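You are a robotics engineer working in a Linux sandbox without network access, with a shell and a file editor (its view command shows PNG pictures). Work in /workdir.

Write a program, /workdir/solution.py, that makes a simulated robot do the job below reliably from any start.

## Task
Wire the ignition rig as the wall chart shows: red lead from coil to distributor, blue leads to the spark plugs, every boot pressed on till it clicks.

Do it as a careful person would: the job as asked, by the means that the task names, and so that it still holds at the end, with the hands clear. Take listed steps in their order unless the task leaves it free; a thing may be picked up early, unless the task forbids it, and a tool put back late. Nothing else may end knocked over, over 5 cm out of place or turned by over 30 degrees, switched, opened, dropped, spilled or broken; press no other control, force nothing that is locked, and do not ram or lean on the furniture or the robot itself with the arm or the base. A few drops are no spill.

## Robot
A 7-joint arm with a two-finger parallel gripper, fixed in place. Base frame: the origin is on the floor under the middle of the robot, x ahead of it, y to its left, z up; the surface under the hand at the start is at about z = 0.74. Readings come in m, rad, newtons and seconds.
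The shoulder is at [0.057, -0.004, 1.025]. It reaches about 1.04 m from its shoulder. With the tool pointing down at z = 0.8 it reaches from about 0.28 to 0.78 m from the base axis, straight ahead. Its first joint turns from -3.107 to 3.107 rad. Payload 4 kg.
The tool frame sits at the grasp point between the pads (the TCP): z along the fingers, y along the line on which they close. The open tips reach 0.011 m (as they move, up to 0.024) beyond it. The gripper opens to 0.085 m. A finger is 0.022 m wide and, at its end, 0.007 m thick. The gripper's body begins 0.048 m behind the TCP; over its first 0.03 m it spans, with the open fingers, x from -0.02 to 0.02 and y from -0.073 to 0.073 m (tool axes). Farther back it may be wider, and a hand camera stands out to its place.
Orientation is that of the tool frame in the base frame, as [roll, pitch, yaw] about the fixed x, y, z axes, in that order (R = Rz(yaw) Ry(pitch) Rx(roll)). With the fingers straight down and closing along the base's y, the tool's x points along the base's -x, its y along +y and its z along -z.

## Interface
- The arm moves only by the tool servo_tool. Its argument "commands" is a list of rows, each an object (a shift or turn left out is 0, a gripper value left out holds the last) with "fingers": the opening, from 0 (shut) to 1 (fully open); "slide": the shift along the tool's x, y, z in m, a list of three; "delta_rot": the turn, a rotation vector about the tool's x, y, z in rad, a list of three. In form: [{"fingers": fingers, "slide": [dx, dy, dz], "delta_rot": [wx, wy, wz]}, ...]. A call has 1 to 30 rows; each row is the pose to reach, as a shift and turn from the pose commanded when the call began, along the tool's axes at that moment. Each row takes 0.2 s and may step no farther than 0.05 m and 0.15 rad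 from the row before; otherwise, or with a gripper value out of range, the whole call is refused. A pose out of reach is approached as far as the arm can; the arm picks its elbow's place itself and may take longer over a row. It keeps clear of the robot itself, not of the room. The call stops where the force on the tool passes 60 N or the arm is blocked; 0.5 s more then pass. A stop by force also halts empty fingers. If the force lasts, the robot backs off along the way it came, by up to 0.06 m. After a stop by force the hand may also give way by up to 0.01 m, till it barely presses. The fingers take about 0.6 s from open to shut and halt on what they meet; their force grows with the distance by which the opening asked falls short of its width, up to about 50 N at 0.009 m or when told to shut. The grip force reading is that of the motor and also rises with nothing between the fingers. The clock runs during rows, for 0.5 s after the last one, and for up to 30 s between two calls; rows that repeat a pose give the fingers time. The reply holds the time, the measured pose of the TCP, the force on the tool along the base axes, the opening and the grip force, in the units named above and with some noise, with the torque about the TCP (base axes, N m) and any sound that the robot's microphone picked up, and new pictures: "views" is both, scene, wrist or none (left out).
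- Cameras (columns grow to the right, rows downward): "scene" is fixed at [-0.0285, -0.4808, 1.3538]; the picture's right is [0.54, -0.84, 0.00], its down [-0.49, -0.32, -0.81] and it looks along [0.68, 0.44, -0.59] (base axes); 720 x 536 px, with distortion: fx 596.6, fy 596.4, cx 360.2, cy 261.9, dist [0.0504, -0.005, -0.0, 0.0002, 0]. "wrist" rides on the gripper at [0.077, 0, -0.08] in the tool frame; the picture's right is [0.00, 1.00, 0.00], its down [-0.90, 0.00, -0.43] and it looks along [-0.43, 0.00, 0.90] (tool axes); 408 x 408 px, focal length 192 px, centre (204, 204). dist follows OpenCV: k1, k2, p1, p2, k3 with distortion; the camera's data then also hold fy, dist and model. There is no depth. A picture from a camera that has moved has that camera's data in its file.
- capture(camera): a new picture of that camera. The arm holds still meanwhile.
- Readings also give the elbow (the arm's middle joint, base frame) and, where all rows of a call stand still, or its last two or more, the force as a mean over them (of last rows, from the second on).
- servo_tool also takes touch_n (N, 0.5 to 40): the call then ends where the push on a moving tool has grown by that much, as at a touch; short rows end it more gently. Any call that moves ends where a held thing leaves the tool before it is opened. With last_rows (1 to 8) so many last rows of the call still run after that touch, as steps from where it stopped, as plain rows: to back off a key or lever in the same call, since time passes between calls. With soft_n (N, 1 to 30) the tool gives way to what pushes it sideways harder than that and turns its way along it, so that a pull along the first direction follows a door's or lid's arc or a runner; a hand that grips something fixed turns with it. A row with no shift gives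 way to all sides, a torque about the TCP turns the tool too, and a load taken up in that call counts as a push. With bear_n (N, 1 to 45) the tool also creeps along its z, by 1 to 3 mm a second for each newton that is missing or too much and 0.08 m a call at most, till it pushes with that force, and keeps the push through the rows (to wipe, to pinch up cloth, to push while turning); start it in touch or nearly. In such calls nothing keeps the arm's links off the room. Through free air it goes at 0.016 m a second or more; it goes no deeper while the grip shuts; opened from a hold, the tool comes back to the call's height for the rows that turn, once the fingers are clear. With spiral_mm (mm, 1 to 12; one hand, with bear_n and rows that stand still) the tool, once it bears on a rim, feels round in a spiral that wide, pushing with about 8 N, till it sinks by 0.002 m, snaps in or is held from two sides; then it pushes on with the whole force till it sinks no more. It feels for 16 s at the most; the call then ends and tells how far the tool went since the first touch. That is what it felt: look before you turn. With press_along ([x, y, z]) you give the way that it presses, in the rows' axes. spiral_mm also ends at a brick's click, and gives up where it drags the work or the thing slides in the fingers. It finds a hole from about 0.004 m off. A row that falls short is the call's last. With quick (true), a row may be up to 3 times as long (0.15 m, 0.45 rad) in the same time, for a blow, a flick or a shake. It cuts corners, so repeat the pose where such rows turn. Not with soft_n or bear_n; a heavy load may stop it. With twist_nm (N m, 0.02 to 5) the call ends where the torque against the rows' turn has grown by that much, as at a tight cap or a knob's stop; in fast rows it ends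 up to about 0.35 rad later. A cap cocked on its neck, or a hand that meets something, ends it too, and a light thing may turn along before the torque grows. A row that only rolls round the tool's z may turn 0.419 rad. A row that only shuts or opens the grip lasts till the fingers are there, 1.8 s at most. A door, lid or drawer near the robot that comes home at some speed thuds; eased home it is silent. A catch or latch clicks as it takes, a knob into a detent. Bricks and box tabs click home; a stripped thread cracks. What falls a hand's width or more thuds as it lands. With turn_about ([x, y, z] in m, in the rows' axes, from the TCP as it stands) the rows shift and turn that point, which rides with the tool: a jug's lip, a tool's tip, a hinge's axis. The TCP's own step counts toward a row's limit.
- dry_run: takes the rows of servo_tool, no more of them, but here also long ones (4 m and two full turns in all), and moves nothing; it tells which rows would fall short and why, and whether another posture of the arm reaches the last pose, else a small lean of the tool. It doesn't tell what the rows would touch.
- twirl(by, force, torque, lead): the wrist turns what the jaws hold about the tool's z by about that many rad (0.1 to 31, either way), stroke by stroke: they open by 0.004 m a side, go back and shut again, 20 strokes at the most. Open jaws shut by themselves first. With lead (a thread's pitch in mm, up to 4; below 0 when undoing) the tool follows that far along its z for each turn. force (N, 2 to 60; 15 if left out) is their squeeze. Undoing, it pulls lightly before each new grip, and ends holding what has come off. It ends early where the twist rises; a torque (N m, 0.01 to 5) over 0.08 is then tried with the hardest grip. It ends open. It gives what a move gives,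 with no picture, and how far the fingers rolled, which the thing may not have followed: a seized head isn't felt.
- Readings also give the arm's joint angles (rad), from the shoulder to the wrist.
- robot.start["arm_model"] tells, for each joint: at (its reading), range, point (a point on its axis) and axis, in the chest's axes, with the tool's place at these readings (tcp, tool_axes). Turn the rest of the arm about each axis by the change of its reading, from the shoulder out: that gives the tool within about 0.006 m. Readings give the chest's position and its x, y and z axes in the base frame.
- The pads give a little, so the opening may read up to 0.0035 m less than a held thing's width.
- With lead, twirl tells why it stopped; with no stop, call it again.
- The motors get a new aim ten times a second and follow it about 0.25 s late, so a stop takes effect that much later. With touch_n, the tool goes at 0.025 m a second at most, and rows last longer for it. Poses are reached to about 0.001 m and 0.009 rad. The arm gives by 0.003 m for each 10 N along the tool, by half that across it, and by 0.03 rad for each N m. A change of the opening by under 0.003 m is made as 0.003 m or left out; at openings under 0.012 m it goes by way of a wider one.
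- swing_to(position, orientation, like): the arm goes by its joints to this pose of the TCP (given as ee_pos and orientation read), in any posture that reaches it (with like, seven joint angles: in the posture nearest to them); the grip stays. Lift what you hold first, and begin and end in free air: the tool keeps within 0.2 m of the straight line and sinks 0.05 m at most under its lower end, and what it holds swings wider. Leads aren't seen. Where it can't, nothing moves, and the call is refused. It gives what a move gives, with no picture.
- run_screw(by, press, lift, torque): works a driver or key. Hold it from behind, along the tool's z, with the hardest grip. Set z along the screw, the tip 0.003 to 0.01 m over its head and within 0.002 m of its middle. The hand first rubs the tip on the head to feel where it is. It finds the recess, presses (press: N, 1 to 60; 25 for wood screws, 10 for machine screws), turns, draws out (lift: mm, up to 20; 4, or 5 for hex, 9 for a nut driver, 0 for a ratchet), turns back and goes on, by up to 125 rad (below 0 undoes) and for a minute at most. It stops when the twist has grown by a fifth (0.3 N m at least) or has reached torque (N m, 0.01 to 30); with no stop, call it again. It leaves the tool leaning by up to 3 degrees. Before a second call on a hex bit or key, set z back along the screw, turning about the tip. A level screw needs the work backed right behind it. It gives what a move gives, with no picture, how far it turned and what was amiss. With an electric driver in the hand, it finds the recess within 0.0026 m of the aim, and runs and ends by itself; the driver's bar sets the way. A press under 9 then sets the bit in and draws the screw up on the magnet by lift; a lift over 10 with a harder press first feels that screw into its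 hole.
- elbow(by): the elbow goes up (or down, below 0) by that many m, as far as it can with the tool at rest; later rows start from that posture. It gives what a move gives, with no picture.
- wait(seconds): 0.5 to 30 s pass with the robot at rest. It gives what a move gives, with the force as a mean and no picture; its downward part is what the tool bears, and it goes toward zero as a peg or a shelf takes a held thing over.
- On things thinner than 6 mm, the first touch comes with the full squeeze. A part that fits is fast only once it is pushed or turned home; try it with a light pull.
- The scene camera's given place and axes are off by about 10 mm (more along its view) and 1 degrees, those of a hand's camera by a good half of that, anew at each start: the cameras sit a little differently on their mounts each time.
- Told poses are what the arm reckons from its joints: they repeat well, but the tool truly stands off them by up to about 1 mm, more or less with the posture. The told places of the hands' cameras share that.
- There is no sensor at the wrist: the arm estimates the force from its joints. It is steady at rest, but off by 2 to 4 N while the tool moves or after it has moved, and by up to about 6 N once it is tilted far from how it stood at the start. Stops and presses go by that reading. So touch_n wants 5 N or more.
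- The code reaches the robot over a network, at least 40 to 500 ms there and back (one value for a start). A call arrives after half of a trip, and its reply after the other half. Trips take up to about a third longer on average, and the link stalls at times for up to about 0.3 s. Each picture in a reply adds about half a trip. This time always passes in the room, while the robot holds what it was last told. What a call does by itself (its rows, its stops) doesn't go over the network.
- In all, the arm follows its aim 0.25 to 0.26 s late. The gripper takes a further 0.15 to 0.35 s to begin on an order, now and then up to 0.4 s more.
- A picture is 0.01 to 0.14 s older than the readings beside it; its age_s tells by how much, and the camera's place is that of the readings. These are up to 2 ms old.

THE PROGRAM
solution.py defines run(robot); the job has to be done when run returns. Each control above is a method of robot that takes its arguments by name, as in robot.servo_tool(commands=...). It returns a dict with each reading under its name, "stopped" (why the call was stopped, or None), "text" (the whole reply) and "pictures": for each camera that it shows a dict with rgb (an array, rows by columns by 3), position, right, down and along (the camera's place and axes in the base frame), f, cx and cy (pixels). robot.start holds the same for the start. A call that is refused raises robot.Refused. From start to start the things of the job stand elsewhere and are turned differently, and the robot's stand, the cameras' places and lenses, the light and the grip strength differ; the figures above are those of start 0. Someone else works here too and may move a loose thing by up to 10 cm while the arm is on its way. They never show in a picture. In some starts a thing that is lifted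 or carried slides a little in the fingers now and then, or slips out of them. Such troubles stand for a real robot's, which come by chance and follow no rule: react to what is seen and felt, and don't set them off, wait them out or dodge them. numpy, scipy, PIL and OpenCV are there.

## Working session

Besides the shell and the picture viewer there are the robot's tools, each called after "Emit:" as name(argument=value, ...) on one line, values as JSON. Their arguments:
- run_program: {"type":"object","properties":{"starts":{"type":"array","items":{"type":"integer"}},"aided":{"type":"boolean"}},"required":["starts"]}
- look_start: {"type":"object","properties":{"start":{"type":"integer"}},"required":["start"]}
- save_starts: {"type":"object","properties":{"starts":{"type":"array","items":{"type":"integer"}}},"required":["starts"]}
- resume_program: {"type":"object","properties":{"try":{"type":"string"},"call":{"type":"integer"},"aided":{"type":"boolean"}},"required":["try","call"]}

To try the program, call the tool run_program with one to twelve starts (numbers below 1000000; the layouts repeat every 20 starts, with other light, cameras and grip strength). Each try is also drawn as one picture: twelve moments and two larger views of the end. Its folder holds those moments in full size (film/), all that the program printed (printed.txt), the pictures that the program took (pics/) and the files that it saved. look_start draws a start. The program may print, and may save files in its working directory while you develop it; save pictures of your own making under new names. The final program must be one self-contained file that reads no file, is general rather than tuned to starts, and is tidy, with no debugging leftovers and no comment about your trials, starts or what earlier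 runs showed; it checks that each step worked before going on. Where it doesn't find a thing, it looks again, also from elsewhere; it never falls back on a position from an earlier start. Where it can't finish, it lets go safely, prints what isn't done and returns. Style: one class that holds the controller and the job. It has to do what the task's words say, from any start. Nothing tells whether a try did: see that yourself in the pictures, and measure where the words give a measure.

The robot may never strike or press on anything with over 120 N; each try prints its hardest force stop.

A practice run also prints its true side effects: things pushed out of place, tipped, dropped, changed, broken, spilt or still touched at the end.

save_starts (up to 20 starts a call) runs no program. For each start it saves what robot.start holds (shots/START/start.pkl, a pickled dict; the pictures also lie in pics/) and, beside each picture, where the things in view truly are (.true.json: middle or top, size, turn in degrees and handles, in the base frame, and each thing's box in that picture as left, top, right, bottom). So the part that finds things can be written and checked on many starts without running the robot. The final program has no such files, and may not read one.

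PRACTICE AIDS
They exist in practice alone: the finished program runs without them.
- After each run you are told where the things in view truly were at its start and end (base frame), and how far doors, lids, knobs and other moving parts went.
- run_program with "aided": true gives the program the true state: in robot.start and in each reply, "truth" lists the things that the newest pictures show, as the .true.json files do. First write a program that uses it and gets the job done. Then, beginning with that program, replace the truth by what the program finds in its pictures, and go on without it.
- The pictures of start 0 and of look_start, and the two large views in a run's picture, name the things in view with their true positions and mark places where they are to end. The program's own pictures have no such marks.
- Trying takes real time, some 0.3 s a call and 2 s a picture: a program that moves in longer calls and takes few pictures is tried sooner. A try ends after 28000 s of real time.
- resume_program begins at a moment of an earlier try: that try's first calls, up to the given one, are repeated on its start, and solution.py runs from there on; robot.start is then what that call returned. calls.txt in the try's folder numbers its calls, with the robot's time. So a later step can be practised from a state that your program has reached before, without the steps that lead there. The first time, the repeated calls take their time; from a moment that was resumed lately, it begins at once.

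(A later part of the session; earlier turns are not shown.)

```bash
cd /workdir && cat src/c_calib.py src/d_leads.py
```

```text
    # ------------------------------------------------------------------ finding the rig

    def make_view(self, picture):
        """A picture with its camera's pose in the working frame, the mount's error taken out."""
        told = frame(picture["along"], np.array(picture["right"])).T
        position = picture["position"] + self.mount[:3] @ told
        return Record(picture=picture, position=(position - self.origin) @ self.rig_axes,
                      axes=turn(self.mount[3:]).T @ told @ self.rig_axes,
                      f=picture["f"], centre=np.array([picture["cx"], picture["cy"]]))

    def take_view(self):
        self.views.append(self.make_view(self.robot.capture(camera="wrist")["pictures"]["wrist"]))

    @staticmethod
    def spot_rig(pictures, near=None):
        """The rough place of the green board with its red cap in the base frame, and how well it matches."""
        cell = 0.005
        xs, ys = (np.arange(-1.0, 1.0, cell),) * 2 if near is None else near[:2, None] + np.arange(-0.36, 0.36, cell)
        yaws = np.radians(np.arange(0, 360, 3)) if near is None else near[3] + np.radians(np.arange(-10, 11))
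        maps, counts = np.zeros((2, 2, len(xs) * len(ys)), np.float32)
        for picture in pictures:
            red, green, blue = cv2.split(cv2.GaussianBlur(picture["rgb"].astype(np.float32), (0, 0), 0.7) + 3)
            masks = ((green > 1.17 * red) & (green > 1.08 * blue) & (green > 25),
                     (red > 1.65 * green) & (red > 1.8 * blue) & (red > 40))
            camera = np.array([picture["right"], picture["down"], picture["along"]])
            for found, count, mask, height in zip(maps, counts, masks, (BOXES[0][3], DRUMS[0][3])):
                local = (grid(xs, ys, [height]) - picture["position"]) @ camera.T
                flat = local[:, :2] / np.maximum(local[:, 2:], 0.05)
                flat *= 1 + picture.get("dist", [0])[0] * dot(flat, flat)[:, None].clip(0, 1)
                pixels = (flat * picture["f"] + [picture["cx"], picture["cy"]]).clip(-99, 9999)
                found += sample(np.float32(mask), pixels) * (local[:, 2] > 0.05)
                count += sample(np.float32(green > 0.6 * np.median(green)), pixels) * (local[:, 2] > 0.05)
        board, cap = np.minimum(maps / np.maximum(counts, 1), 1).reshape(2, len(xs), len(ys))
        offsets = grid(*[np.arange(-62, 63) * cell] * 2).reshape(125, 125, 2)
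        best = (-np.inf, None)
        for yaw in yaws:
            x, y = np.moveaxis(offsets @ turn(yaw * UP)[:2, :2], -1, 0)
            plate = 2.0 * ((abs(x) < 0.257) & (abs(y) < 0.065)) - ((abs(x) < 0.29) & (abs(y) < 0.1))
            match = cv2.filter2D(board, -1, plate) + cv2.filter2D(cap, -1, 2.0 * (np.hypot(x - CAP_X, y) < 0.043))
            i, j = np.unravel_index(match.argmax(), match.shape)
            if match[i, j] > best[0]:
                best = (match[i, j], np.array([xs[i], ys[j], 0.0, yaw]))
        return best[1], best[0] * cell ** 2 / (0.514 * 0.13)

    @staticmethod
    def find_mark(view, point, is_bolt, gate):
        """The pixel of a bolt's head or a post's brass tip near this point, or None."""
        cell = 0.0005
        half = int((gate + 0.008) / cell)
        steps = np.arange(-half, half + 1) * cell
        patch = sample(view.picture["rgb"], project(view, grid(steps, steps, [0]) + point)[0])
        red, green, blue = patch.reshape(len(steps), len(steps), 3).transpose(2, 0, 1).astype(np.float32) + 5
        image = ((red + blue) / 2 - green) / (red + green + blue) if is_bolt else np.log(green)
        inner, outer = (0.0052, 0.008) if is_bolt else (0.003, 0.0052)
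        rim = int(outer / cell)
        radius = np.hypot(*np.meshgrid(*[np.arange(-rim, rim + 1) * cell] * 2))
        disc = np.clip((inner - radius) / 0.0015 + 0.5, 0, 1).astype(np.float32)
        match = cv2.matchTemplate(image, disc, cv2.TM_CCOEFF_NORMED, mask=(radius <= outer).astype(np.float32))
        match = np.nan_to_num(match, nan=0, posinf=0, neginf=0)
        i, j = np.unravel_index(match.argmax(), match.shape)
        if match[i, j] < 0.75 or min(i, j) == 0 or max(i, j) == len(match) - 1:
            return None
        fine = [(c - a) / (2 * (2 * b - a - c) + 1e-9) for a, b, c in (match[i - 1:i + 2, j], match[i, j - 1:j + 2])]
        return project(view, point + np.array([i + fine[0] + rim - half, j + fine[1] + rim - half, 0]) * cell)[0]

    def fit_rig(self):
        """Fit the rig's place and the camera's mount to the bolts and brass tips. Tells whether they fit."""
        pictures = [view.picture for view in self.views]

        def adopt(values):
            self.mount, self.origin, self.rig_axes = values[:6], values[6:9], turn(values[9] * UP)
            self.views = [self.make_view(picture) for picture in pictures]

        def errors(values):
            adopt(values)
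            misses = [project(self.views[k], MARKS[i])[0] - pixel for k, i, pixel in seen]
            return np.r_[np.ravel(misses), values[:3] * 30, values[3:6] * 15, values[8] * 60]

        values, misses, seen = np.r_[self.mount, self.place], np.zeros(0), []
        for gate in (0.016, 0.012, 0.008, 0.005, 0.003):
            adopt(values)
            seen = []
            for k, view in enumerate(self.views):
                for i, point in enumerate(MARKS):
                    column, row = project(view, point)[0]
                    if 8 < column < 400 and 8 < row < CLEAR_ROWS and unit(point - view.position)[2] < -0.68:
                        pixel = self.find_mark(view, point, i < len(BOLTS), gate)
                        if pixel is not None:
                            seen.append((k, i, pixel))
            fit = least_squares(errors, values, loss="cauchy", f_scale=max(0.4, 100 * gate), x_scale=0.01)
            values, misses = fit.x, np.linalg.norm(fit.fun[:2 * len(seen)].reshape(-1, 2), axis=1)
        adopt(values)
        self.set_frame(values[6:])
        good = [i for (_, i, _), miss in zip(seen, misses) if miss < 0.6]
        self.note("fit", len(good), len(seen), np.median(misses), values, np.bincount(good))
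        return len(good) >= max(24, 0.7 * len(seen)) and len(set(good)) >= 8 and MARKS[good, 0].max() > 0.2

    def measure_bench(self):
        """Find the bench's front edge and the wall, where the wood ends."""
        ys = np.arange(-0.3, 0.5, 0.002)
        points = grid(np.arange(-0.4, 0.5, 0.01), ys, [BENCH_TOP])
        warmth = np.full((len(self.views), len(points)), np.nan)
        for row, view in zip(warmth, self.views):
            pixels = project(view, points)[0]
            inside = (pixels > 1).all(1) & (pixels < [406, CLEAR_ROWS]).all(1)
            colour = sample(view.picture["rgb"], pixels[inside]) + 5.0
            row[inside] = np.log(colour[:, 1] / colour[:, 2])
        columns = warmth.reshape(-1, len(ys))
        drop = columns[:, :-4] - columns[:, 4:]
        known = np.isfinite(drop).sum(0) >= 15
        profile = np.zeros(drop.shape[1])
        profile[known] = np.nanmedian(drop[:, known], axis=0)
        profile, ys = np.convolve(profile, np.ones(3) / 3, "same"), ys[2:-2]
        if (profile * (ys > 0.2)).max() > 0.08:
            self.wall = ys[(profile * (ys > 0.2)).argmax()]
        if (profile * (ys < -0.08)).min() < -0.08:
            self.front = ys[(profile * (ys < -0.08)).argmin()]
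        self.bench_measured = profile.max() > 0.08 and profile.min() < -0.08
        self.note("bench", self.front, self.wall, profile.min(), profile.max())

    def locate_rig(self):
        """Find the rig roughly from afar, then exactly from above, which also tells how the hand's camera sits."""
        pictures = self.robot.start["pictures"]
        for attempt in range(4):
            place, match = max((self.spot_rig([picture]) for picture in pictures.values()), key=lambda found: found[1])
            self.note("spot", place, match)
            if match > 0.4:
                self.set_frame(place)
                self.raise_elbow()
                self.views = []
                roll = self.posture(self.position, self.axes).roll
                self.look(MARKS, 1, ranges=(0.36, 0.45), steep=True, roll=roll.clip(-2.2, 2.2))
                for share in (1.3, 0.2, -0.9, -1.9):
                    self.look(MARKS, 1, ranges=(0.24, 0.34), steep=True, roll=np.sign(roll) * share)
                self.set_frame(self.spot_rig([view.picture for view in self.views], near=place)[0])
                for extra in (0, 3):
                    self.look(MARKS, extra, ranges=(0.2, 0.3), steep=True)
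                    if self.fit_rig():
                        return self.measure_light()
            swing = turn(0.5 * (-1) ** attempt * (attempt + 1) * UP)
            place = self.shoulder + swing @ (self.position - self.shoulder)
            self.travel(np.r_[place[:2], 1.15], swing @ self.axes, rest=1)
            pictures = {name: self.robot.capture(camera=name)["pictures"][name] for name in pictures}
        raise Trouble("the rig was not found")

    # ------------------------------------------------------------------ choosing views

    def hidden_by_rig(self, eyes, points):
        """Whether the coil, the cap or the plug block stands between each eye and each point."""
        hidden = np.zeros((len(eyes), len(points)), bool)
        rays = eyes[:, None] - points
        for height in (0.77, 0.795, 0.82):
            share = (height - points[:, 2]) / np.maximum(rays[..., 2], 1e-3)
            x, y = np.moveaxis(points[:, :2] + share[..., None] * rays[..., :2], -1, 0)
            inside = (np.hypot(x - CAP_X, y) < 0.043) | (np.hypot(x - COIL_X, y) < 0.026)
            left, right, half, top = BOXES[1]
            hidden |= (share > 0) & (inside | ((height < top) & (left < x) & (x < right) & (abs(y) < half)))
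        return hidden

    def information(self, eyes, axes, points, steep):
        """What a picture from each camera pose tells of each point's place, as 3 x 3 matrices."""
        rays = points - eyes[:, None]
        local = rays @ transposed(axes)
        flat = local[..., :2] / np.maximum(local[..., 2:], 1e-3)
        seen = (local[..., 2] > 0.05) & (abs(flat) < 0.92).all(-1) & (flat[..., 1] < np.where(abs(flat[..., 0]) < 0.25, 0.6, 0.1))
        seen &= ~self.hidden_by_rig(eyes, points)
        way = unit(rays)
        seen &= way[..., 2] < (-0.75 if steep else np.interp(points[:, 2], (0.8, 0.95), (-0.55, -0.1)))
        return (np.eye(3) - way[..., None] * way[..., None, :]) * (seen / dot(rays, rays).clip(0.02))[..., None, None]

    def look(self, points, count, ranges, steep=False, roll=None, margin=0.03, gap=None):
        """Take pictures of these points from the places that add most to the pictures at hand."""
        tries = 4000
        targets = points[self.random.integers(len(points), size=tries)]
        targets += self.random.uniform(0, 1, (tries, 1)) * (points.mean(0) - targets)
        sight = unit(self.random.normal(0, 0.3 if steep else 0.75, (tries, 3)) * [1, 1, 0] - UP)
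        eyes = targets - sight * self.random.uniform(*ranges, (tries, 1))
        along = unit(sight - self.random.uniform(0, 1.5, (tries, 1)) * UP + self.random.normal(0, 0.25, (tries, 3)))
        axes = frame(along, heading(self.random.uniform(-np.pi, np.pi, tries)))
        position = eyes - axes @ CAMERA
        posture = self.posture(position, axes)
        rolls = posture.roll
        keep = (posture.strain < -0.05) & (posture.lean > 0.3) & (along[:, 2] < -0.45) & (abs(rolls) < 2.4)
        if roll is not None:
            keep &= abs(rolls - roll) < 0.35
        position, axes, eyes, rolls = position[keep], axes[keep], eyes[keep], rolls[keep]
        hard, soft = self.clearances(position, axes, hand_spheres(gap or self.gap), self.obstacles())
        keep = np.flatnonzero((hard.min(1) > max(margin, 0.03)) & (soft.min(1) > margin))[:500]
        position, axes, eyes, rolls = position[keep], axes[keep], eyes[keep], rolls[keep]
        if not len(keep):
            raise Trouble("no place to look from")
        gains = self.information(eyes, CAMERA_AXES @ transposed(axes), points, steep)
        known = np.eye(3) * 0.03 / np.mean(ranges) ** 2 + np.zeros((len(points), 1, 1))
        for view in self.views:
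            known = known + self.information(view.position[None], view.axes[None], points, steep)[0]
        stops = np.c_[position, 0.25 * axes[:, :, 2], 0.25 * rolls]
        here = np.r_[self.position, 0.25 * self.axes[:, 2], 0.25 * self.posture(self.position, self.axes).roll]
        chosen = []
        for _ in range(count):
            worth = np.log(np.linalg.det(known + gains)).mean(1) - np.log(np.linalg.det(known)).mean()
            used = np.vstack([np.zeros(3), eyes[chosen]] + [view.position for view in self.views])
            worth *= np.minimum(np.linalg.norm(eyes[:, None] - used, axis=-1).min(1) / (0.4 * ranges[0]), 1)
            detour = np.linalg.norm(stops[:, None] - np.vstack([here, stops[chosen]]), axis=-1).min(1)
            chosen.append(int((worth / (1 + 0.6 * detour)).argmax()))
            known = known + gains[chosen[-1]]
        while chosen:
            nearest = min(chosen, key=lambda i: np.linalg.norm(stops[i] - here))
            chosen.remove(nearest)
            try:
                self.unwind()
                self.travel(position[nearest], axes[nearest], rest=1)
                if gap and self.gap != gap:
                    self.set_gap(gap)
            except Trouble:
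                continue
            self.take_view()
            here = stops[nearest]


    # ------------------------------------------------------------------ seeing the leads

    def measure_light(self):
        """The gains that turn the bench's wood into its nominal colour."""
        points = grid(np.arange(-0.45, 0.45, 0.01), np.r_[-0.11:-0.08:0.01, 0.08:0.28:0.01], [BENCH_TOP])
        colours = []
        for view in self.views:
            pixels = project(view, points)[0]
            colours.append(sample(view.picture["rgb"], pixels[(pixels > 1).all(1) & (pixels < [406, CLEAR_ROWS]).all(1)]))
        self.gains = np.float32(WOOD / np.median(np.vstack(colours), axis=0))

    def segment(self, view):
        """Give a view, at twice its size, its brightness and for each colour the depth inside that colour's patches."""
        if hasattr(view, "maps"):
            return
        colour = cv2.GaussianBlur(view.picture["rgb"] * self.gains, (0, 0), 0.4)
        red, green, blue = cv2.split(cv2.resize(colour, None, fx=2, fy=2, interpolation=cv2.INTER_CUBIC))
        value = np.maximum(np.maximum(red, green), blue)
        warm, greenish = (red - blue) / (red + 0.1), (green - (red + blue) / 2) / (green + 0.1)
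        bluish, reddish = (blue - (red + green) / 2) / (blue + 0.1), (red - green) / (red + 0.1)

        grey = (warm < 0.22) & (greenish < 0.1) & (bluish < 0.17)
        lower = (grey & (value < 0.72) | (value < 0.25)).astype(np.uint8)
        lower[:2 * CLEAR_ROWS - 40] = 0
        labels = cv2.connectedComponents(cv2.morphologyEx(lower, cv2.MORPH_OPEN, np.ones((5, 5))))[1]
< truncated lines 245-251 >
...s(204 ** 2)] @ view.axes
        ground = view.position + rays * (BENCH_TOP - view.position[2]) / np.minimum(rays[:, 2:], -1e-3)
        on_bench = (abs(ground[:, 0]) < BENCH_END + 0.01) & (ground[:, 1] > self.front) & (ground[:, 1] < self.wall + 0.1)
        on_bench = cv2.resize(on_bench.astype(np.uint8).reshape(204, 204), value.shape) > 0

        faint = (cv2.morphologyEx(bluish, cv2.MORPH_TOPHAT, np.ones((15, 15))) > 0.3) & (bluish > 0.02) & (value > 0.58)
        masks = {"blue": (bluish > 0.17) & (value > 0.38) | faint, "red": reddish > np.where(rig, 0.53, 0.35),
                 "dark": (warm < np.interp(value, (0.3, 0.55), (0.22, 0.29))) & (greenish < 0.1) & (bluish < 0.2) & (value < 0.62)}
        lead = cv2.dilate((masks["blue"] | masks["red"] | masks["dark"]).astype(np.uint8), np.ones((3, 3))) > 0
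        against = np.float32(free * np.where(rig | block, 0.05, np.where(lead, 0.15, 1.0)))
        view.maps = {}
        for name, mask in masks.items():
            inside, outside = (cv2.distanceTransform(m.astype(np.uint8), cv2.DIST_L2, 3) for m in (mask, ~mask))
            trust = np.float32(free & on_bench & ~rig if name == "dark" else free)
            view.maps[name] = cv2.merge([(inside - outside.clip(0, 99)) / 2, trust, against])
        view.edges = cv2.merge([value, cv2.dilate(np.float32(masks["dark"]), np.ones((3, 3))), np.float32(free)])

    @staticmethod
    def silhouette(view, bodies):
        """The pixels, at twice the view's size, that these convex bodies cover."""
        image = np.zeros((816, 816), np.uint8)
        for corners in bodies:
            pixels, depth = project(view, corners.reshape(-1, 3))
            if depth.min() > 0.01:
                cv2.fillConvexPoly(image, cv2.convexHull(np.int32(2 * pixels + 1)), 1)
        return image > 0

    def evidence(self, points, colour, radius, views=None):
        """How well the views agree that a body of this colour and radius is centred on each point: 1 at best."""
        total, weight = np.zeros(points.shape[:-1]), np.full(points.shape[:-1], 0.7)
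        for view in views or self.views:
            self.segment(view)
            pixels, depth = project(view, points)
            inside, trust, against = np.moveaxis(sample(view.maps[colour], 2 * pixels + 0.5), -1, 0)
            share = np.where(inside > 0, trust, against)
            total += share * np.clip(inside * depth / view.f / radius, -2.5, 1)
            weight += share
        return total / weight

    def spot_boots(self):
        """Likely boots: dark bodies with a cord at one end."""
        points = grid(np.arange(-0.62, BENCH_END, 0.005), np.arange(self.front - 0.02, self.wall, 0.005), np.arange(0.7495, 0.9, 0.005))
        for view in self.views:
            points = points[self.evidence(points, "dark", 0.007, [view]) > -0.4]
        worth = self.evidence(points, "dark", 0.007)
        keep = (worth > 0.25) & (self.furniture_distance(points) > 0.004)
        points, worth = points[keep], worth[keep]
        axes = np.vstack([heading(np.linspace(0, 2 * np.pi, max(1, int(36 * np.cos(slope))), endpoint=False)) * np.cos(slope)
                          + np.sin(slope) * UP for slope in np.radians(np.arange(-90, 46, 15))])
        centres = []
        while len(points) and len(centres) < 700:
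            centres.append(points[worth.argmax()])
            keep = np.linalg.norm(points - centres[-1], axis=1) > 0.0052
            points, worth = points[keep], worth[keep]
        if not centres:
            return []
        line = np.array(centres)[:, None, None] + axes[:, None] * np.array([-0.032, -0.024, -0.017, -0.004, 0.01])[:, None]
        body = self.evidence(line[:, :, 3:], "dark", 0.007).min(-1)
        stubs = np.array([self.evidence(line[:, :, :3], colour, CORD_RADIUS).mean(-1) for colour in CORD_LENGTH])
        worth = np.minimum(stubs.max(0), 0.6) + np.minimum(body, 0.6)
        worth[np.minimum(stubs.max(0), body) < 0.05] = 0
        found = []
        for _ in range(30):
            if worth.max() < 0.4:
                break
            i, j = np.unravel_index(worth.argmax(), worth.shape)
            colour = list(CORD_LENGTH)[stubs[:, i, j].argmax()]
            tail = centres[i] - 0.0125 * axes[j]
            worth[np.linalg.norm(line[:, :, 2] - line[i, j, 2], axis=-1) < 0.012] = 0
            boot = max((self.fit_boot(Record(mouth=tail + length * axes[j], axis=axes[j], length=length, post=None))
                        for length in ((SHORT, LONG) if colour == "blue" else (SHORT,))), key=lambda fitted: fitted.quality)
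            if boot.quality > 0.3:
                found.append((colour, boot))
        return found

    def overlap(self, boot, other):
        return np.linalg.norm(self.boot_core(boot)[:, None] - self.boot_core(other), axis=-1).min() < 0.011

    def outline(self, boot, view, gate):
        """Points of a boot's outline in a view, their outward normals, and the edges found near them."""
        stations = [(0.0, BOOT_RADIUS), (boot.length - 0.006, BOOT_RADIUS), (boot.length, 0.0055)]
        ring = RING @ frame(boot.axis, [0.3, 0.5, 0.8]).T
        corners = np.vstack([boot.mouth - back * boot.axis + radius * ring for back, radius in stations])
        pixels, depth = project(view, corners)
        if depth.min() < 0.04 or pixels.max(0).min() < 0 or pixels.min() > 408:
            return None
        self.segment(view)
        hull = cv2.convexHull(np.float32(pixels), returnPoints=False)[:, 0]
        loop = resample(corners[np.r_[hull, hull[0]]], 0.0025)
        points, pixels = (loop[1:] + loop[:-1]) / 2, project(view, loop)[0]
        normals = unit(np.diff(pixels, axis=0))[:, ::-1] * [1, -1]
        pixels = project(view, points)[0]
        normals *= np.sign(dot(normals, pixels - pixels.mean(0)))[:, None]
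        reach = max(1.5, gate * view.f / depth.mean())
        steps = np.arange(-reach - 1, reach + 1.01, 0.25)
        value, dark, free = np.moveaxis(sample(view.edges, 2 * (pixels[:, None] + steps[:, None] * normals[:, None]) + 0.5), -1, 0)
        rise = (value[:, 6:-2] - value[:, 2:-6]) / (value[:, :-8] + 0.25) * dark[:, :-8] * (1 - 0.4 * (steps[4:-4] / reach) ** 2)
        best = rise.argmax(1)
        rows = np.arange(len(points))
        open_view = free.min(1) > 0.5
        found = open_view & (rise[rows, best] > 0.16) & (best > 0) & (best < rise.shape[1] - 1)
        return Record(view=view, points=points[found], normals=normals[found], scale=depth.mean() / view.f,
                      edges=(pixels + steps[4:-4][best, None] * normals)[found], count=open_view.sum())

    def fit_boot(self, boot, views=None, gates=(0.007, 0.005, 0.003, 0.002)):
        """Move a boot until its outline lies on the edges in the views. Its quality is the share that does."""
        boot = Record(**vars(boot))
        for gate in gates:
            outlines = [found for found in (self.outline(boot, view, gate) for view in views or self.views) if found]
            middle, sides = boot.mouth - boot.axis * boot.length / 2, frame(boot.axis, [0.3, 0.5, 0.8])[:, :2]
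            slopes, misses, noise = [np.zeros((0, 6))], [[]], [[]]
            for found in outlines:
                pixels, depth = project(found.view, found.points)
                pull = np.c_[found.normals, -dot(found.normals, pixels - found.view.centre) / found.view.f] @ found.view.axes
                stretch = np.linalg.norm(pull, axis=1)
                pull /= stretch[:, None]
                slopes.append(np.c_[pull, np.cross(found.points - middle, pull) @ sides, np.ones(len(pull))])
                misses.append(dot(found.normals, found.edges - pixels) * depth / found.view.f / stretch)
                noise.append(np.full(len(pull), 0.0003 + 0.3 * found.scale))
            slopes, misses, noise = np.vstack(slopes), np.concatenate(misses), np.concatenate(noise)
            rims = boot.mouth - np.outer((0, boot.length - 0.006), boot.axis) - BOOT_RADIUS * frame(boot.axis, UP + 1e-6)[:, 0]
            lifts = np.c_[[UP, UP], np.cross(rims - middle, UP) @ sides, [0, 0]]
            sunk = np.where(rims[:, 1] > self.front, BENCH_TOP - 0.0005 - rims[:, 2], -1)
            step, left, resting = np.zeros(6), misses, sunk > 0
            for _ in range(5):
                weights = 1 / (noise ** 2 + (gate / 6) ** 2 + left ** 2)
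                knowledge = slopes.T @ (slopes * weights[:, None]) + np.diag(np.array([0.004] * 3 + [0.15] * 2 + [0.0002]) ** -2)
                support = 1e9 * lifts.T * resting
                step = np.linalg.solve(knowledge + support @ lifts, slopes.T @ (weights * misses) + support @ sunk)
                left, resting = misses - slopes @ step, sunk > lifts @ step
            boot.axis = turn(sides @ step[3:5]) @ boot.axis
            boot.mouth = middle + step[:3] + boot.axis * boot.length / 2
        boot.doubt = np.sqrt(np.linalg.eigvalsh(np.linalg.inv(knowledge)[:3, :3])[-1])
        boot.quality = (abs(left) < 1.5 * noise).sum() / (sum(found.count for found in outlines) + 10)
        *inside, beyond = self.evidence(boot.mouth + np.outer((-0.015, -0.007, 0.005), boot.axis), "dark", 0.005, views)
        boot.quality -= 0.4 * (max(beyond + 0.3, 0) + max(0.3 - min(inside), 0)) + 150 * max(boot.doubt - 0.0012, 0)
        return boot

    def trace(self, colour, boot, taken, goal=None):
        """Follow the cord from a boot's tail to its other boot, which may be known, keeping off what is taken."""
        step, length = 0.008, CORD_LENGTH[colour]
        far_length = LONG if colour == "blue" and boot.length == SHORT else SHORT
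        bends = np.vstack([np.zeros((1, 3))] + [angle * RING[first::3] for first, angle in ((0, 0.16), (1, 0.34), (2, 0.34))])
        points, ways, scores = (boot.mouth - boot.length * boot.axis)[None], -boot.axis[None], np.zeros(1)
        history, best = [], None
        for count in range(1, int(length / step) + 4):
            sides = frame(ways, [0.3, 0.5, 0.8])
            ways = unit(ways[:, None] + bends @ transposed(sides)).reshape(-1, 3)
            parents = np.repeat(np.arange(len(points)), len(bends))
            history.append([points, None])
            points = points[parents] + step * ways
            scores = (scores[:, None] - 2.0 * dot(bends, bends)).ravel() + self.evidence(points, colour, CORD_RADIUS)
            scores -= 300 * np.clip(0.0025 + np.where(points[:, 1] > self.front, BENCH_TOP, 0) - points[:, 2], 0, None)
            scores -= 250 * np.clip(0.005 - taken(points), 0, None)
            if goal:
                to_go = goal.mouth + (goal.length + min(0.04, max(length - count * step, 0))) * UP - points
                scores -= 40 * np.clip(np.linalg.norm(to_go, axis=1) - max(length - 0.02 - count * step, 0.012), 0, None)
            order = np.argsort(-scores)
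            cells = np.c_[np.floor(points[order] / 0.003), np.round(ways[order] * 1.5)] @ 1009.0 ** np.r_[0:3, -1, -1.3, -1.6]
            keep = order[np.sort(np.unique(cells, return_index=True)[1])[:220]]
            points, ways, scores = points[keep], ways[keep], scores[keep]
            history[-1][1] = parents[keep]
            if abs(count * step - length) < 0.025:
                body = points[:, None] + ways[:, None] * np.linspace(0.006, far_length - 0.006, 4)[:, None]
                worth = ((scores / count * length / step + 6 * self.evidence(body, "dark", 0.007).mean(1))
                         - ((count * step - length) / 0.014) ** 2) / (length / step + 6)
                if best is None or worth.max() > best[0]:
                    best = (worth.max(), count, worth.argmax(), points[worth.argmax()], ways[worth.argmax()])
        score, count, index, tail, way = best
        line = [tail]
        for earlier, parents in history[count - 1::-1]:
            index = parents[index]
            line.append(earlier[index])
        far = Record(mouth=tail + far_length * way, axis=way, length=far_length, post=None)
        return Record(colour=colour, points=np.array(line[::-1]), boots=[boot, goal or far], score=score)

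    def seated_boot(self, post):
        length, depth = (LONG, 0.0165) if "plug" in post else (SHORT, 0.0113)
        return Record(mouth=POSTS[post] - depth * UP, axis=-UP, length=length, post=post, quality=1.0)

    def still_seated(self, colour, post):
        """Whether the views show a boot right down on this post, with its cord rising from it."""
        seat = self.seated_boot(post)
        fitted = self.fit_boot(seat, gates=(0.005, 0.003, 0.002))
        cord = self.evidence(seat.mouth + np.outer(seat.length + np.array([0.004, 0.008, 0.012]), UP), colour, CORD_RADIUS)
        if cord.mean() < -0.2 or (fitted.quality > 0.25 and fitted.mouth[2] - seat.mouth[2] > 0.0025): self.note("seat", post, cord.mean(), fitted.quality, fitted.mouth - seat.mouth)
        return cord.mean() > -0.8 and not (fitted.quality > 0.35 and fitted.mouth[2] - seat.mouth[2] > 0.0035)

    def find_leads(self):
        """Build the picture of all five leads from the views at hand."""
        self.cords, self.guesses = [], []

        def taken():
            return self.cloud(resample(cord.points, 0.002) for cord in self.cords)

        def accept(cord):
            if cord.boots[1].post is None:
                cord.boots[1] = self.fit_boot(cord.boots[1])
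            self.cords.append(cord)

        anchors = [(colour, [self.seated_boot(post) for post in posts if post in self.seated]) for colour, *posts in WIRING]
        for colour, ends in sorted(anchors, key=lambda anchor: -len(anchor[1])):
            if ends:
                accept(self.trace(colour, ends[0], taken(), *ends[1:]))
        seeds = self.spot_boots()
        traces = []
        while True:
            known = [boot for cord in self.cords for boot in cord.boots]
            wanted = {colour: sum(row[0] == colour for row in WIRING) - sum(cord.colour == colour for cord in self.cords)
                      for colour in CORD_LENGTH}
            traces += [Record(colour=colour, boots=[boot], score=1.0 + boot.quality, made=-1) for colour, boot in seeds]
            seeds = []
            traces = [cord for cord in traces
                      if wanted[cord.colour] and not any(self.overlap(cord.boots[0], boot) for boot in known)]
            cord = max(traces, key=lambda cord: cord.score, default=None)
            if cord is None or cord.score < 0.1:
                break
            if cord.made < 0 or cord.made < len(self.cords) and (taken()(cord.points) < 0.004).sum() > 1:
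                vars(cord).update(vars(self.trace(cord.colour, cord.boots[0], taken())), made=len(self.cords))
                cord.score -= max(0.0, 0.6 - cord.boots[0].quality)
            else:
                accept(cord)
        self.boots = known + [cord.boots[0] for cord in traces]
        self.note("leads", [(c.colour, round(c.score, 2), [(b.post or round(b.quality, 2)) for b in c.boots]) for c in self.cords], len(self.boots))
```

```bash
cd /workdir && cat src/e_handle.py
```

```text
    # ------------------------------------------------------------------ planning grips

    def rate_poses(self, position, axes, away, gaps, obstacles):
        """The risk of having the hand at these poses with these openings and of drawing it back; inf if it cannot be."""
        position, axes, away = position.reshape(-1, 3), axes.reshape(-1, 3, 3), away.reshape(-1, 3)
        strain = np.maximum(self.posture(position, axes).strain, self.posture(position + STAND_OFF * away, axes).strain)
        risk = np.where(strain < 0, 3 * np.clip(strain + 0.25, 0, None), np.inf)
        worst = np.zeros(len(risk))
        for gap, back in [(gap, 0.0) for gap in gaps] + [(max(gaps), share * STAND_OFF) for share in (0.3, 0.6, 1.0)]:
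            left = np.flatnonzero(np.isfinite(risk + worst))
            hard, soft = self.clearances(position[left] + back * away[left], axes[left], hand_spheres(gap), obstacles)
            pads, body = hard[:, :PADS].min(1, initial=1), hard[:, PADS:].min(1, initial=1)
            found = 80 * np.clip(0.015 - body, 0, None) + 50 * np.clip(0.018 - soft[:, PADS:].min(1, initial=1), 0, None)
            found += 450 * np.clip(0.003 - soft[:, :PADS].min(1, initial=1), 0, None)
            worst[left] = np.maximum(worst[left], np.where((pads > 0.0012) & (body > 0.004), found, np.inf))
        return risk + worst

    def rate_grips(self, boot):
        """For each hold and each side of a boot: the risk of taking it so, the opening, and the boot's frames."""
        ways = holds(boot.length)
        frames = frame(boot.axis, UP + [1e-3, 0, 0]) @ turn(np.radians(np.arange(0, 360, 10))[:, None] * UP)
        position, axes = held_pose(ways, boot.mouth, frames[:, None])
        away, obstacles = unit(frames[:, None, :, 0] - axes[..., 2]), self.obstacles(boot=boot)
        risks = np.array([self.rate_poses(position, axes, away, (gap, GRIP_GAP), obstacles) + extra
                          for gap, extra in OPENINGS]).reshape(len(OPENINGS), len(frames), -1)
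        return Record(risk=risks.min(0) + ways.cost, gap=np.array(OPENINGS)[risks.argmin(0), 0], frames=frames,
                      roll=self.posture(position, axes).roll)

    def far_end(self, cord, boot, post):
        """Where the tail of a lead's other boot will be once this one is on the post."""
        other = cord.boots[cord.boots[0] is boot]
        tail = other.mouth - other.length * other.axis
        if other.post:
            return tail
        return np.r_[(POSTS[post] + 0.63 * CORD_LENGTH[cord.colour] * unit((tail - POSTS[post]) * [1, 1, 0]))[:2], 0.775]

    def own_arch(self, cord, boot, post, swing=0.0):
        """The shape that a lead's cord will have with this boot on the post, swung about the post by this angle."""
        seat = self.seated_boot(post)
        start = seat.mouth + seat.length * UP
        end = start + turn(swing * UP) @ (self.far_end(cord, boot, post) - start)
        return arch(start, UP, end, UP, CORD_LENGTH[cord.colour])

    def rate_pressings(self, cord, boot, post):
        """For each side of the post and each hold: the risk of pressing the boot on from there."""
        frames = frame(-UP, heading(np.radians(np.arange(0, 360, 10))))
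        position, axes = held_pose(holds(boot.length), self.seated_boot(post).mouth, frames[:, None])
        away = unit(frames[:, None, :, 0] - axes[..., 2])
        seated, loose, cords = self.obstacles(cord=cord)
        own = self.cloud([resample(self.own_arch(cord, boot, post), 0.004)])
        obstacles = (seated, loose, lambda points: np.minimum(cords(points), own(points) + 0.004))
        risk = self.rate_poses(position, axes, away, (GRIP_GAP, RELEASE_GAP), obstacles).reshape(len(frames), -1)
        return Record(risk=risk, frames=frames, roll=self.posture(position, axes).roll)

    def plan_pressing(self, cord, boot, post):
        """The best way to take a boot to a post: its risk, the grip, and the sides of the post in order of merit."""
        grips, pressings = self.rate_grips(boot), self.rate_pressings(cord, boot, post)
        other = cord.boots[cord.boots[0] is boot]
        before = azimuth(other.mouth - boot.mouth)
        swing = wrap(azimuth(self.far_end(cord, boot, post) - POSTS[post]) - before)
        twists = to_state(np.tile(boot.mouth, (len(grips.frames), 1)), grips.frames)[:, 5]
        sides = azimuth(pressings.frames[..., 0])
        spin = swing + (sides - before - swing) % (2 * np.pi) - ((twists - before) % (2 * np.pi))[:, None]
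        risk = grips.risk[:, None] + pressings.risk + ((0.2 if other.post else 0.04) * (spin - 1.7 * swing) ** 2)[..., None]
        orbit = wrap(azimuth(POSTS[post] - self.shoulder) - azimuth(boot.mouth - self.shoulder))
        risk[abs(pressings.roll - grips.roll[:, None] - spin[..., None] + orbit) > 2.6] = np.inf
        roll, _, hold = np.unravel_index(risk.argmin(), risk.shape)
        order = np.argsort(risk[roll, :, hold])
        order = order[risk[roll, order, hold] < risk.min() + 2]
        plan = self.make_grip(boot, grips, roll, hold, risk.min())
        plan.spins = spin[roll, order]
        self.note("plan", post, boot.mouth, boot.axis, "risk", round(plan.risk, 2), "grip", round(grips.risk[roll, hold], 2), "slant", np.degrees(np.arccos(plan.axes[2, 2])).round(),
                  "side", np.sign(plan.axes[2, 0] + plan.axes[0, 0]), "depth", plan.depth, "gap", plan.gap, "e0", np.degrees(twists[roll]).round(), "e1", np.degrees(sides[order[:1]]).round(), "spin", np.degrees(plan.spins[:1]).round(), "swing", np.degrees(swing).round())
        return plan

    @staticmethod
    def make_grip(boot, grips, roll, hold, risk):
        ways = holds(boot.length)
        return Record(risk=risk, boot=boot, side=grips.frames[roll][:, 0], gap=grips.gap[roll, hold],
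                      width=GRIP_GAP if boot.length else PINCH_GAP,
                      offset=ways.offset[hold], axes=ways.axes[hold], depth=ways.depth[hold])

    # ------------------------------------------------------------------ handling a boot

    def boot_pose(self, grip):
        """The pose of the boot in the hand."""
        axes = self.aim[1] @ grip.axes.T
        return self.aim[0] - axes @ grip.offset, axes

    def forget(self, cord, guesses):
        """Put guesses in the place of a lead that is being moved."""
        self.cords = [other for other in self.cords if other is not cord]
        self.boots = [other for other in self.boots if not any(other is own for own in cord.boots)]
        self.guesses = guesses

    def check_grip(self):
        if abs(self.reply["finger_gap"] - self.grip.width) > 0.0028:
            raise Trouble("the lead is not between the fingers")

    def inspect(self, boot):
        """Place a boot exactly by pictures from close by. Gives those views."""
        first = len(self.views)
        self.look(self.boot_core(boot)[[0, -1]], 2, ranges=(0.13, 0.22), margin=0.025)
        self.refit(boot, first, 0.012)
        return first

    def refit(self, boot, first, slack):
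        """Fit a boot anew with the latest views, once these have shown that it is still there."""
        fresh = self.views[first:]
        fitted = self.fit_boot(boot, fresh)
        there = self.evidence(self.boot_core(fitted), "dark", 0.005, fresh[-1:]).mean() if fresh else -1
        moved = np.linalg.norm(self.boot_core(fitted).mean(0) - self.boot_core(boot).mean(0))
        self.note("refit", round(fitted.quality, 2), "there", round(there, 2), "moved", round(moved * 1000, 1), "turned", np.degrees(np.arccos(min(1, fitted.axis @ boot.axis))).round(1), "doubt", round(fitted.doubt * 1000, 2))
        if there < -0.1 or moved > slack:
            raise Trouble("the boot is not where it was")
        vars(boot).update(vars(self.fit_boot(fitted, gates=(0.003, 0.002, 0.0015))))

    def take(self, grip, last_look):
        """Close the fingers on a boot or a cord. From just before it, a new view is put to the last look."""
        boot = grip.boot

        def pose(back):
            position, axes = held_pose(grip, boot.mouth, frame(boot.axis, grip.side))
            return position + back * unit(frame(boot.axis, grip.side)[:, 0] - axes[:, 2]), axes

        self.unwind()
        try:
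            self.travel(*pose(STAND_OFF), gap=grip.gap, rest=2)
        except Trouble:
            self.go_to_rest()
            self.travel(*pose(STAND_OFF), gap=grip.gap, rest=2)
        self.take_view()
        last_look()
        grip.back = (pose(STAND_OFF)[0] - pose(0.0)[0]) @ pose(0.0)[1]
        self.grip = grip
        if not self.follow([to_state(*pose(back)) for back in (0.6 * STAND_OFF, 0.008)], speed=0.012):
            raise Trouble("the hand was stopped before the lead")
        self.follow(to_state(*pose(0.0)), speed=0.004, touch_n=8)
        short = (self.position - pose(0.0)[0]) @ frame(boot.axis, grip.side)[:, 0]
        self.note("at boot", ((self.position - pose(0.0)[0]) * 1000).round(1), self.force.round(1), self.joints.round(1))
        if short > max(grip.depth - 0.0025, 0.002):
            raise Trouble("something is under the fingers")
        grip.offset = (self.aim[0] - boot.mouth) @ frame(boot.axis, grip.side)
        grip.route = to_state(*self.aim)[None]
        self.set_gap(0.0)
        self.note("closed", self.reply["finger_gap"], self.reply["gripper_force"], self.force.round(1))
        self.check_grip()

    def carry(self, cord, grip, goals):
        """Lift the held boot and take it to the first of these states that can be reached."""
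        start = to_state(*self.boot_pose(grip)) + [0, 0, 0.035, 0, 0, 0]
        stub = np.linspace(0.009, grip.boot.length + 0.05, 9)
        centres = (-stub[:, None] * UP - grip.offset) @ grip.axes
        spheres = np.vstack([hand_spheres(GRIP_GAP), np.c_[centres, np.where(stub < grip.boot.length, BOOT_RADIUS, CORD_RADIUS)]])
        other = cord.boots[cord.boots[0] is grip.boot]

        def strain(states):
            """The risk of tugging at the other boot if that is seated, or else of lifting it off the bench."""
            mouths, axes = from_state(states)
            if not other.post:
                return 12 * np.clip(mouths[..., 2].max(1) - 0.91, 0, None)
            span = mouths - (grip.boot.length + 0.04) * axes[..., 2] - (other.mouth + (other.length + 0.04) * UP)
            slack = CORD_LENGTH[cord.colour] - 0.11 - np.linalg.norm(span, axis=-1)
            return 300 * np.clip(np.minimum(slack[:, :1], 0) - slack, 0, None).max(1)

        for goal in goals:
            route = self.plan_route(start, goal[None], spheres, self.obstacles(cord=cord), grip, strain)
            if route is not None:
                grip.route = np.vstack([to_state(*self.aim), route])
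                arrived = self.follow(grip.route, speed=0.025, rest=1)
                self.raise_elbow()
                self.check_grip()
                if not arrived:
                    raise Trouble("the hand was stopped on its way")
                return
        raise Trouble("no way to carry the boot")

    def press_on(self, grip, post):
        """Feel for the post below the held boot, and push the boot on, twisting it a little, until it clicks."""
        seat, axes = self.seated_boot(post).mouth, self.boot_pose(grip)[1]
        twists = turn(np.radians([4, 4, -4, -4, 0, 0, 0])[:, None] * UP) @ axes
        for width in (5, 10):
            self.follow(to_state(*held_pose(grip, POSTS[post] + 0.003 * UP, axes)), speed=0.008, rest=1)
            self.check_grip()
            self.take_view()
            self.clicked = False
            self.servo([{}] * 4, bear_n=15, spiral_mm=width, press_along=(-UP @ self.aim[1]).tolist())
            self.aim = (self.position, self.axes)
            mouth = self.boot_pose(grip)[0]
            self.note("felt", post, ((mouth - seat) * 1000).round(1), self.reply.get("the tool went since the first touch"), np.degrees(turn_vector(self.boot_pose(grip)[1] @ axes.T)).round(1), self.reply["stopped"][17:50])
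            for push in np.arange(0.006, 0.04, 0.003) if "sank" in str(self.reply["stopped"]) else ():
                if self.clicked or not self.run_rows(*held_pose(grip, mouth - push * UP, twists)):
                    break
                if self.force[2] > 44 or (self.position - axes @ grip.offset)[2] < seat[2] - 0.007:
                    break
            self.note("pressed", post, self.clicked, ((self.position - axes @ grip.offset - seat) * 1000).round(1), self.force.round(1), self.reply["finger_gap"])
            self.follow(to_state(self.position, self.aim[1]), speed=0.01)
            if self.clicked:
                return True
            self.check_grip()
            self.shift((POSTS[post][2] + 0.008 - self.boot_pose(grip)[0][2]) * UP, speed=0.008)
        return False

    def let_go(self):
        """Open the fingers and draw the hand back."""
        grip, self.grip = self.grip, None
        if grip is not None:
            self.set_gap(max(RELEASE_GAP, self.gap))
            self.shift(self.aim[1] @ grip.back, speed=0.015)

    def connect(self, cord, boot, post):
        """Take a boot and press it onto its post."""
        first = self.inspect(boot)
        grip = self.plan_pressing(cord, boot, post)
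        if grip.risk > self.daring:
            return self.lift_clear(cord, boot)
        self.snap("take " + post)
        self.take(grip, lambda: self.refit(boot, first, 0.005))
        twist = to_state(*self.boot_pose(grip))[5]
        self.carry(cord, grip, [np.r_[POSTS[post] + 0.022 * UP, 0, 0, twist + spin] for spin in grip.spins[:8:2]])
        swing = 0.15 if any(end.post for end in cord.boots) else 0.6 if cord.colour == "blue" else 2.4
        self.forget(cord, [self.own_arch(cord, boot, post, angle) for angle in np.linspace(-swing, swing, 9)])
        if not self.press_on(grip, post):
            self.follow(grip.route[:0:-1], speed=0.025)
            self.follow(grip.route[0], speed=0.004, touch_n=8)
            self.guesses = [cord.points]
            raise Trouble("the boot did not click")
        self.seated.append(post)
        self.let_go()

    def pull_out(self, cord):
        """Draw a lead by one boot to the free end of the bench."""
        boot = max(cord.boots, key=lambda end: end.length + 0.001 * end.axis[0])
        first = self.inspect(boot)
        grips, ways = self.rate_grips(boot), holds(boot.length)
        lanes = grid(np.arange(0.09, self.wall - 0.07, 0.02), np.radians([-12, -6, 0, 6, 12]))
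        mouths = np.c_[np.full(len(lanes), BENCH_END - 0.03), lanes[:, 0], np.full(len(lanes), BENCH_TOP + BOOT_RADIUS + 0.001)]
        frames = frame(heading(lanes[:, 1]), UP)
        position, axes = held_pose(ways, mouths[:, None], frames[:, None])
        obstacles = self.obstacles(cord=cord)
        laying = self.rate_poses(position, axes, unit(UP - axes[..., 2]), (RELEASE_GAP,), obstacles).reshape(len(lanes), -1)
        ends = mouths - (CORD_LENGTH[cord.colour] + 0.055) * frames[..., 2]
        room = np.minimum(obstacles[1](ends), obstacles[2](ends))
        laying += (40 * np.clip(0.04 - room, 0, None) + 200 * (ends[:, 1] - 0.2) ** 2)[:, None]
        risk = grips.risk[:, None] + laying
        roll, lane, hold = np.unravel_index(risk.argmin(), risk.shape)
        grip = self.make_grip(boot, grips, roll, hold, risk.min())
        self.note("pull out", boot.mouth, "risk", risk.min(), "to", mouths[lane], ends[lane], "slant", np.degrees(np.arccos(grip.axes[2, 2])).round())
        if grip.risk > self.daring:
            return self.lift_clear(cord, boot)
        self.snap("pull")
        self.take(grip, lambda: self.refit(boot, first, 0.005))
        goal = to_state(mouths[lane] + [-0.04, 0, 0.12], frames[lane])
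        twist = to_state(*self.boot_pose(grip))[5]
        goal[5] = twist + wrap(goal[5] - twist)
        self.shift(0.08 * UP, speed=0.02)
        self.check_grip()
        self.carry(cord, grip, [goal])
        self.follow(to_state(*held_pose(grip, mouths[lane] + 0.008 * UP, frames[lane])), speed=0.02)
        self.shift(-0.008 * UP, speed=0.004, touch_n=8)
        self.forget(cord, [np.array([mouths[lane], ends[lane]])])
        self.let_go()

    def plan_setting_down(self, cord, boot, grip):
        """The risk, the shift and the twist of the best way to take a pinched lead's boot into the open."""
        other = cord.boots[cord.boots[0] is boot]
        position, axes = held_pose(grip, grip.boot.mouth, frame(grip.boot.axis, grip.side))
        places = grid(np.arange(-0.3, 0.5, 0.03), np.arange(0.11, self.wall - 0.08, 0.025), np.radians([-50, -25, 0, 25, 50]))
        span = np.linalg.norm(places[:, :2] - other.mouth[:2], axis=1) / CORD_LENGTH[cord.colour]
        keep = (span < 0.7 if other.post else span < 1.6) & (np.linalg.norm(places[:, :2] - boot.mouth[:2], axis=1) > 0.04)
        places, span = places[keep], span[keep]
        twists, lowest = places[:, 2], min(self.boot_core(boot)[:, 2].min(), position[2])
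        mouths = np.c_[places[:, :2], np.full(len(places), boot.mouth[2] + BENCH_TOP + 0.014 - lowest)]
        turns = turn(twists[:, None] * UP)
        positions, obstacles = mouths + turns @ (position - boot.mouth), self.obstacles(cord=cord)
        away = turns @ unit(frame(grip.boot.axis, grip.side)[:, 0] - axes[:, 2])
        risks = self.rate_poses(positions, turns @ axes, away, (RELEASE_GAP,), obstacles)
        risks += 40 * np.clip(0.04 - np.minimum(obstacles[1](mouths), obstacles[2](mouths)), 0, None)
        risks += 100 * (places[:, 1] - 0.15) ** 2 + 0.5 * twists ** 2 - 2 * places[:, 0]
        risks += 30 * (span - 0.58) ** 2 if other.post else 10 * (span - 1.2) ** 2
        return risks.min(), positions[risks.argmin()] - position, twists[risks.argmin()]

    def lift_clear(self, cord, boot):
        """Take a lead by its cord, near a boot that cannot be taken, and set that boot down in the open."""
        line = resample(cord.points if cord.boots[0] is boot else cord.points[::-1], 0.004)
        choices = []
        for index, way in grid(np.arange(4, 45, 7), (1, -1)):
            axis = way * unit(line[index - 2] - line[index + 2])
            spot = Record(mouth=line[index] + 0.011 * axis, axis=axis, length=0.0)
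            grips = self.rate_grips(spot)
            for flat in np.argsort(grips.risk, axis=None)[:32:8]:
                grip = self.make_grip(spot, grips, *np.unravel_index(flat, grips.risk.shape), grips.risk.flat[flat])
                if np.isfinite(grip.risk):
                    risk, shift, twist = self.plan_setting_down(cord, boot, grip)
                    choices.append((grip.risk + risk + 0.03 * index, grip, index, shift, twist))
        risk, grip, index, shift, twist = min(choices, key=lambda choice: choice[0], default=[np.inf] * 5)
        if not np.isfinite(risk):
            raise Trouble("a lead cannot be taken anywhere")
        self.note("lift clear", boot.mouth, "index", index, "risk", risk, grip.risk, "depth", grip.depth, "by", shift, twist)

        def last_look():
            if self.evidence(line[index - 3:index + 4], cord.colour, 0.007, self.views[-1:]).mean() < -0.4:
                raise Trouble("the cord is not where it was")

        self.snap("lift")
        self.take(grip, last_look)
        load = (np.vstack([self.boot_core(boot), line[:index + 1]]) - self.aim[0]) @ self.aim[1]
        spheres = np.vstack([hand_spheres(PINCH_GAP), np.c_[load, np.full(len(load), BOOT_RADIUS)]])
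        start = to_state(self.aim[0] + 0.05 * UP, self.aim[1])
        route = self.plan_route(start, (start + np.r_[shift, 0, 0, twist])[None], spheres, self.obstacles(cord=cord))
        if route is None:
            raise Trouble("no way to carry the lead")
        self.follow(route, speed=0.02)
        self.shift(-0.05 * UP, speed=0.006, touch_n=8)
        load = self.aim[0] + load @ self.aim[1].T
        other = cord.boots[cord.boots[0] is boot]
        rest = arch(load[-1], unit(load[-1] - load[-2]), other.mouth - other.length * other.axis, -other.axis,
                    CORD_LENGTH[cord.colour] - 0.004 * index)
        self.forget(cord, [np.vstack([load, rest])])
        self.let_go()
```

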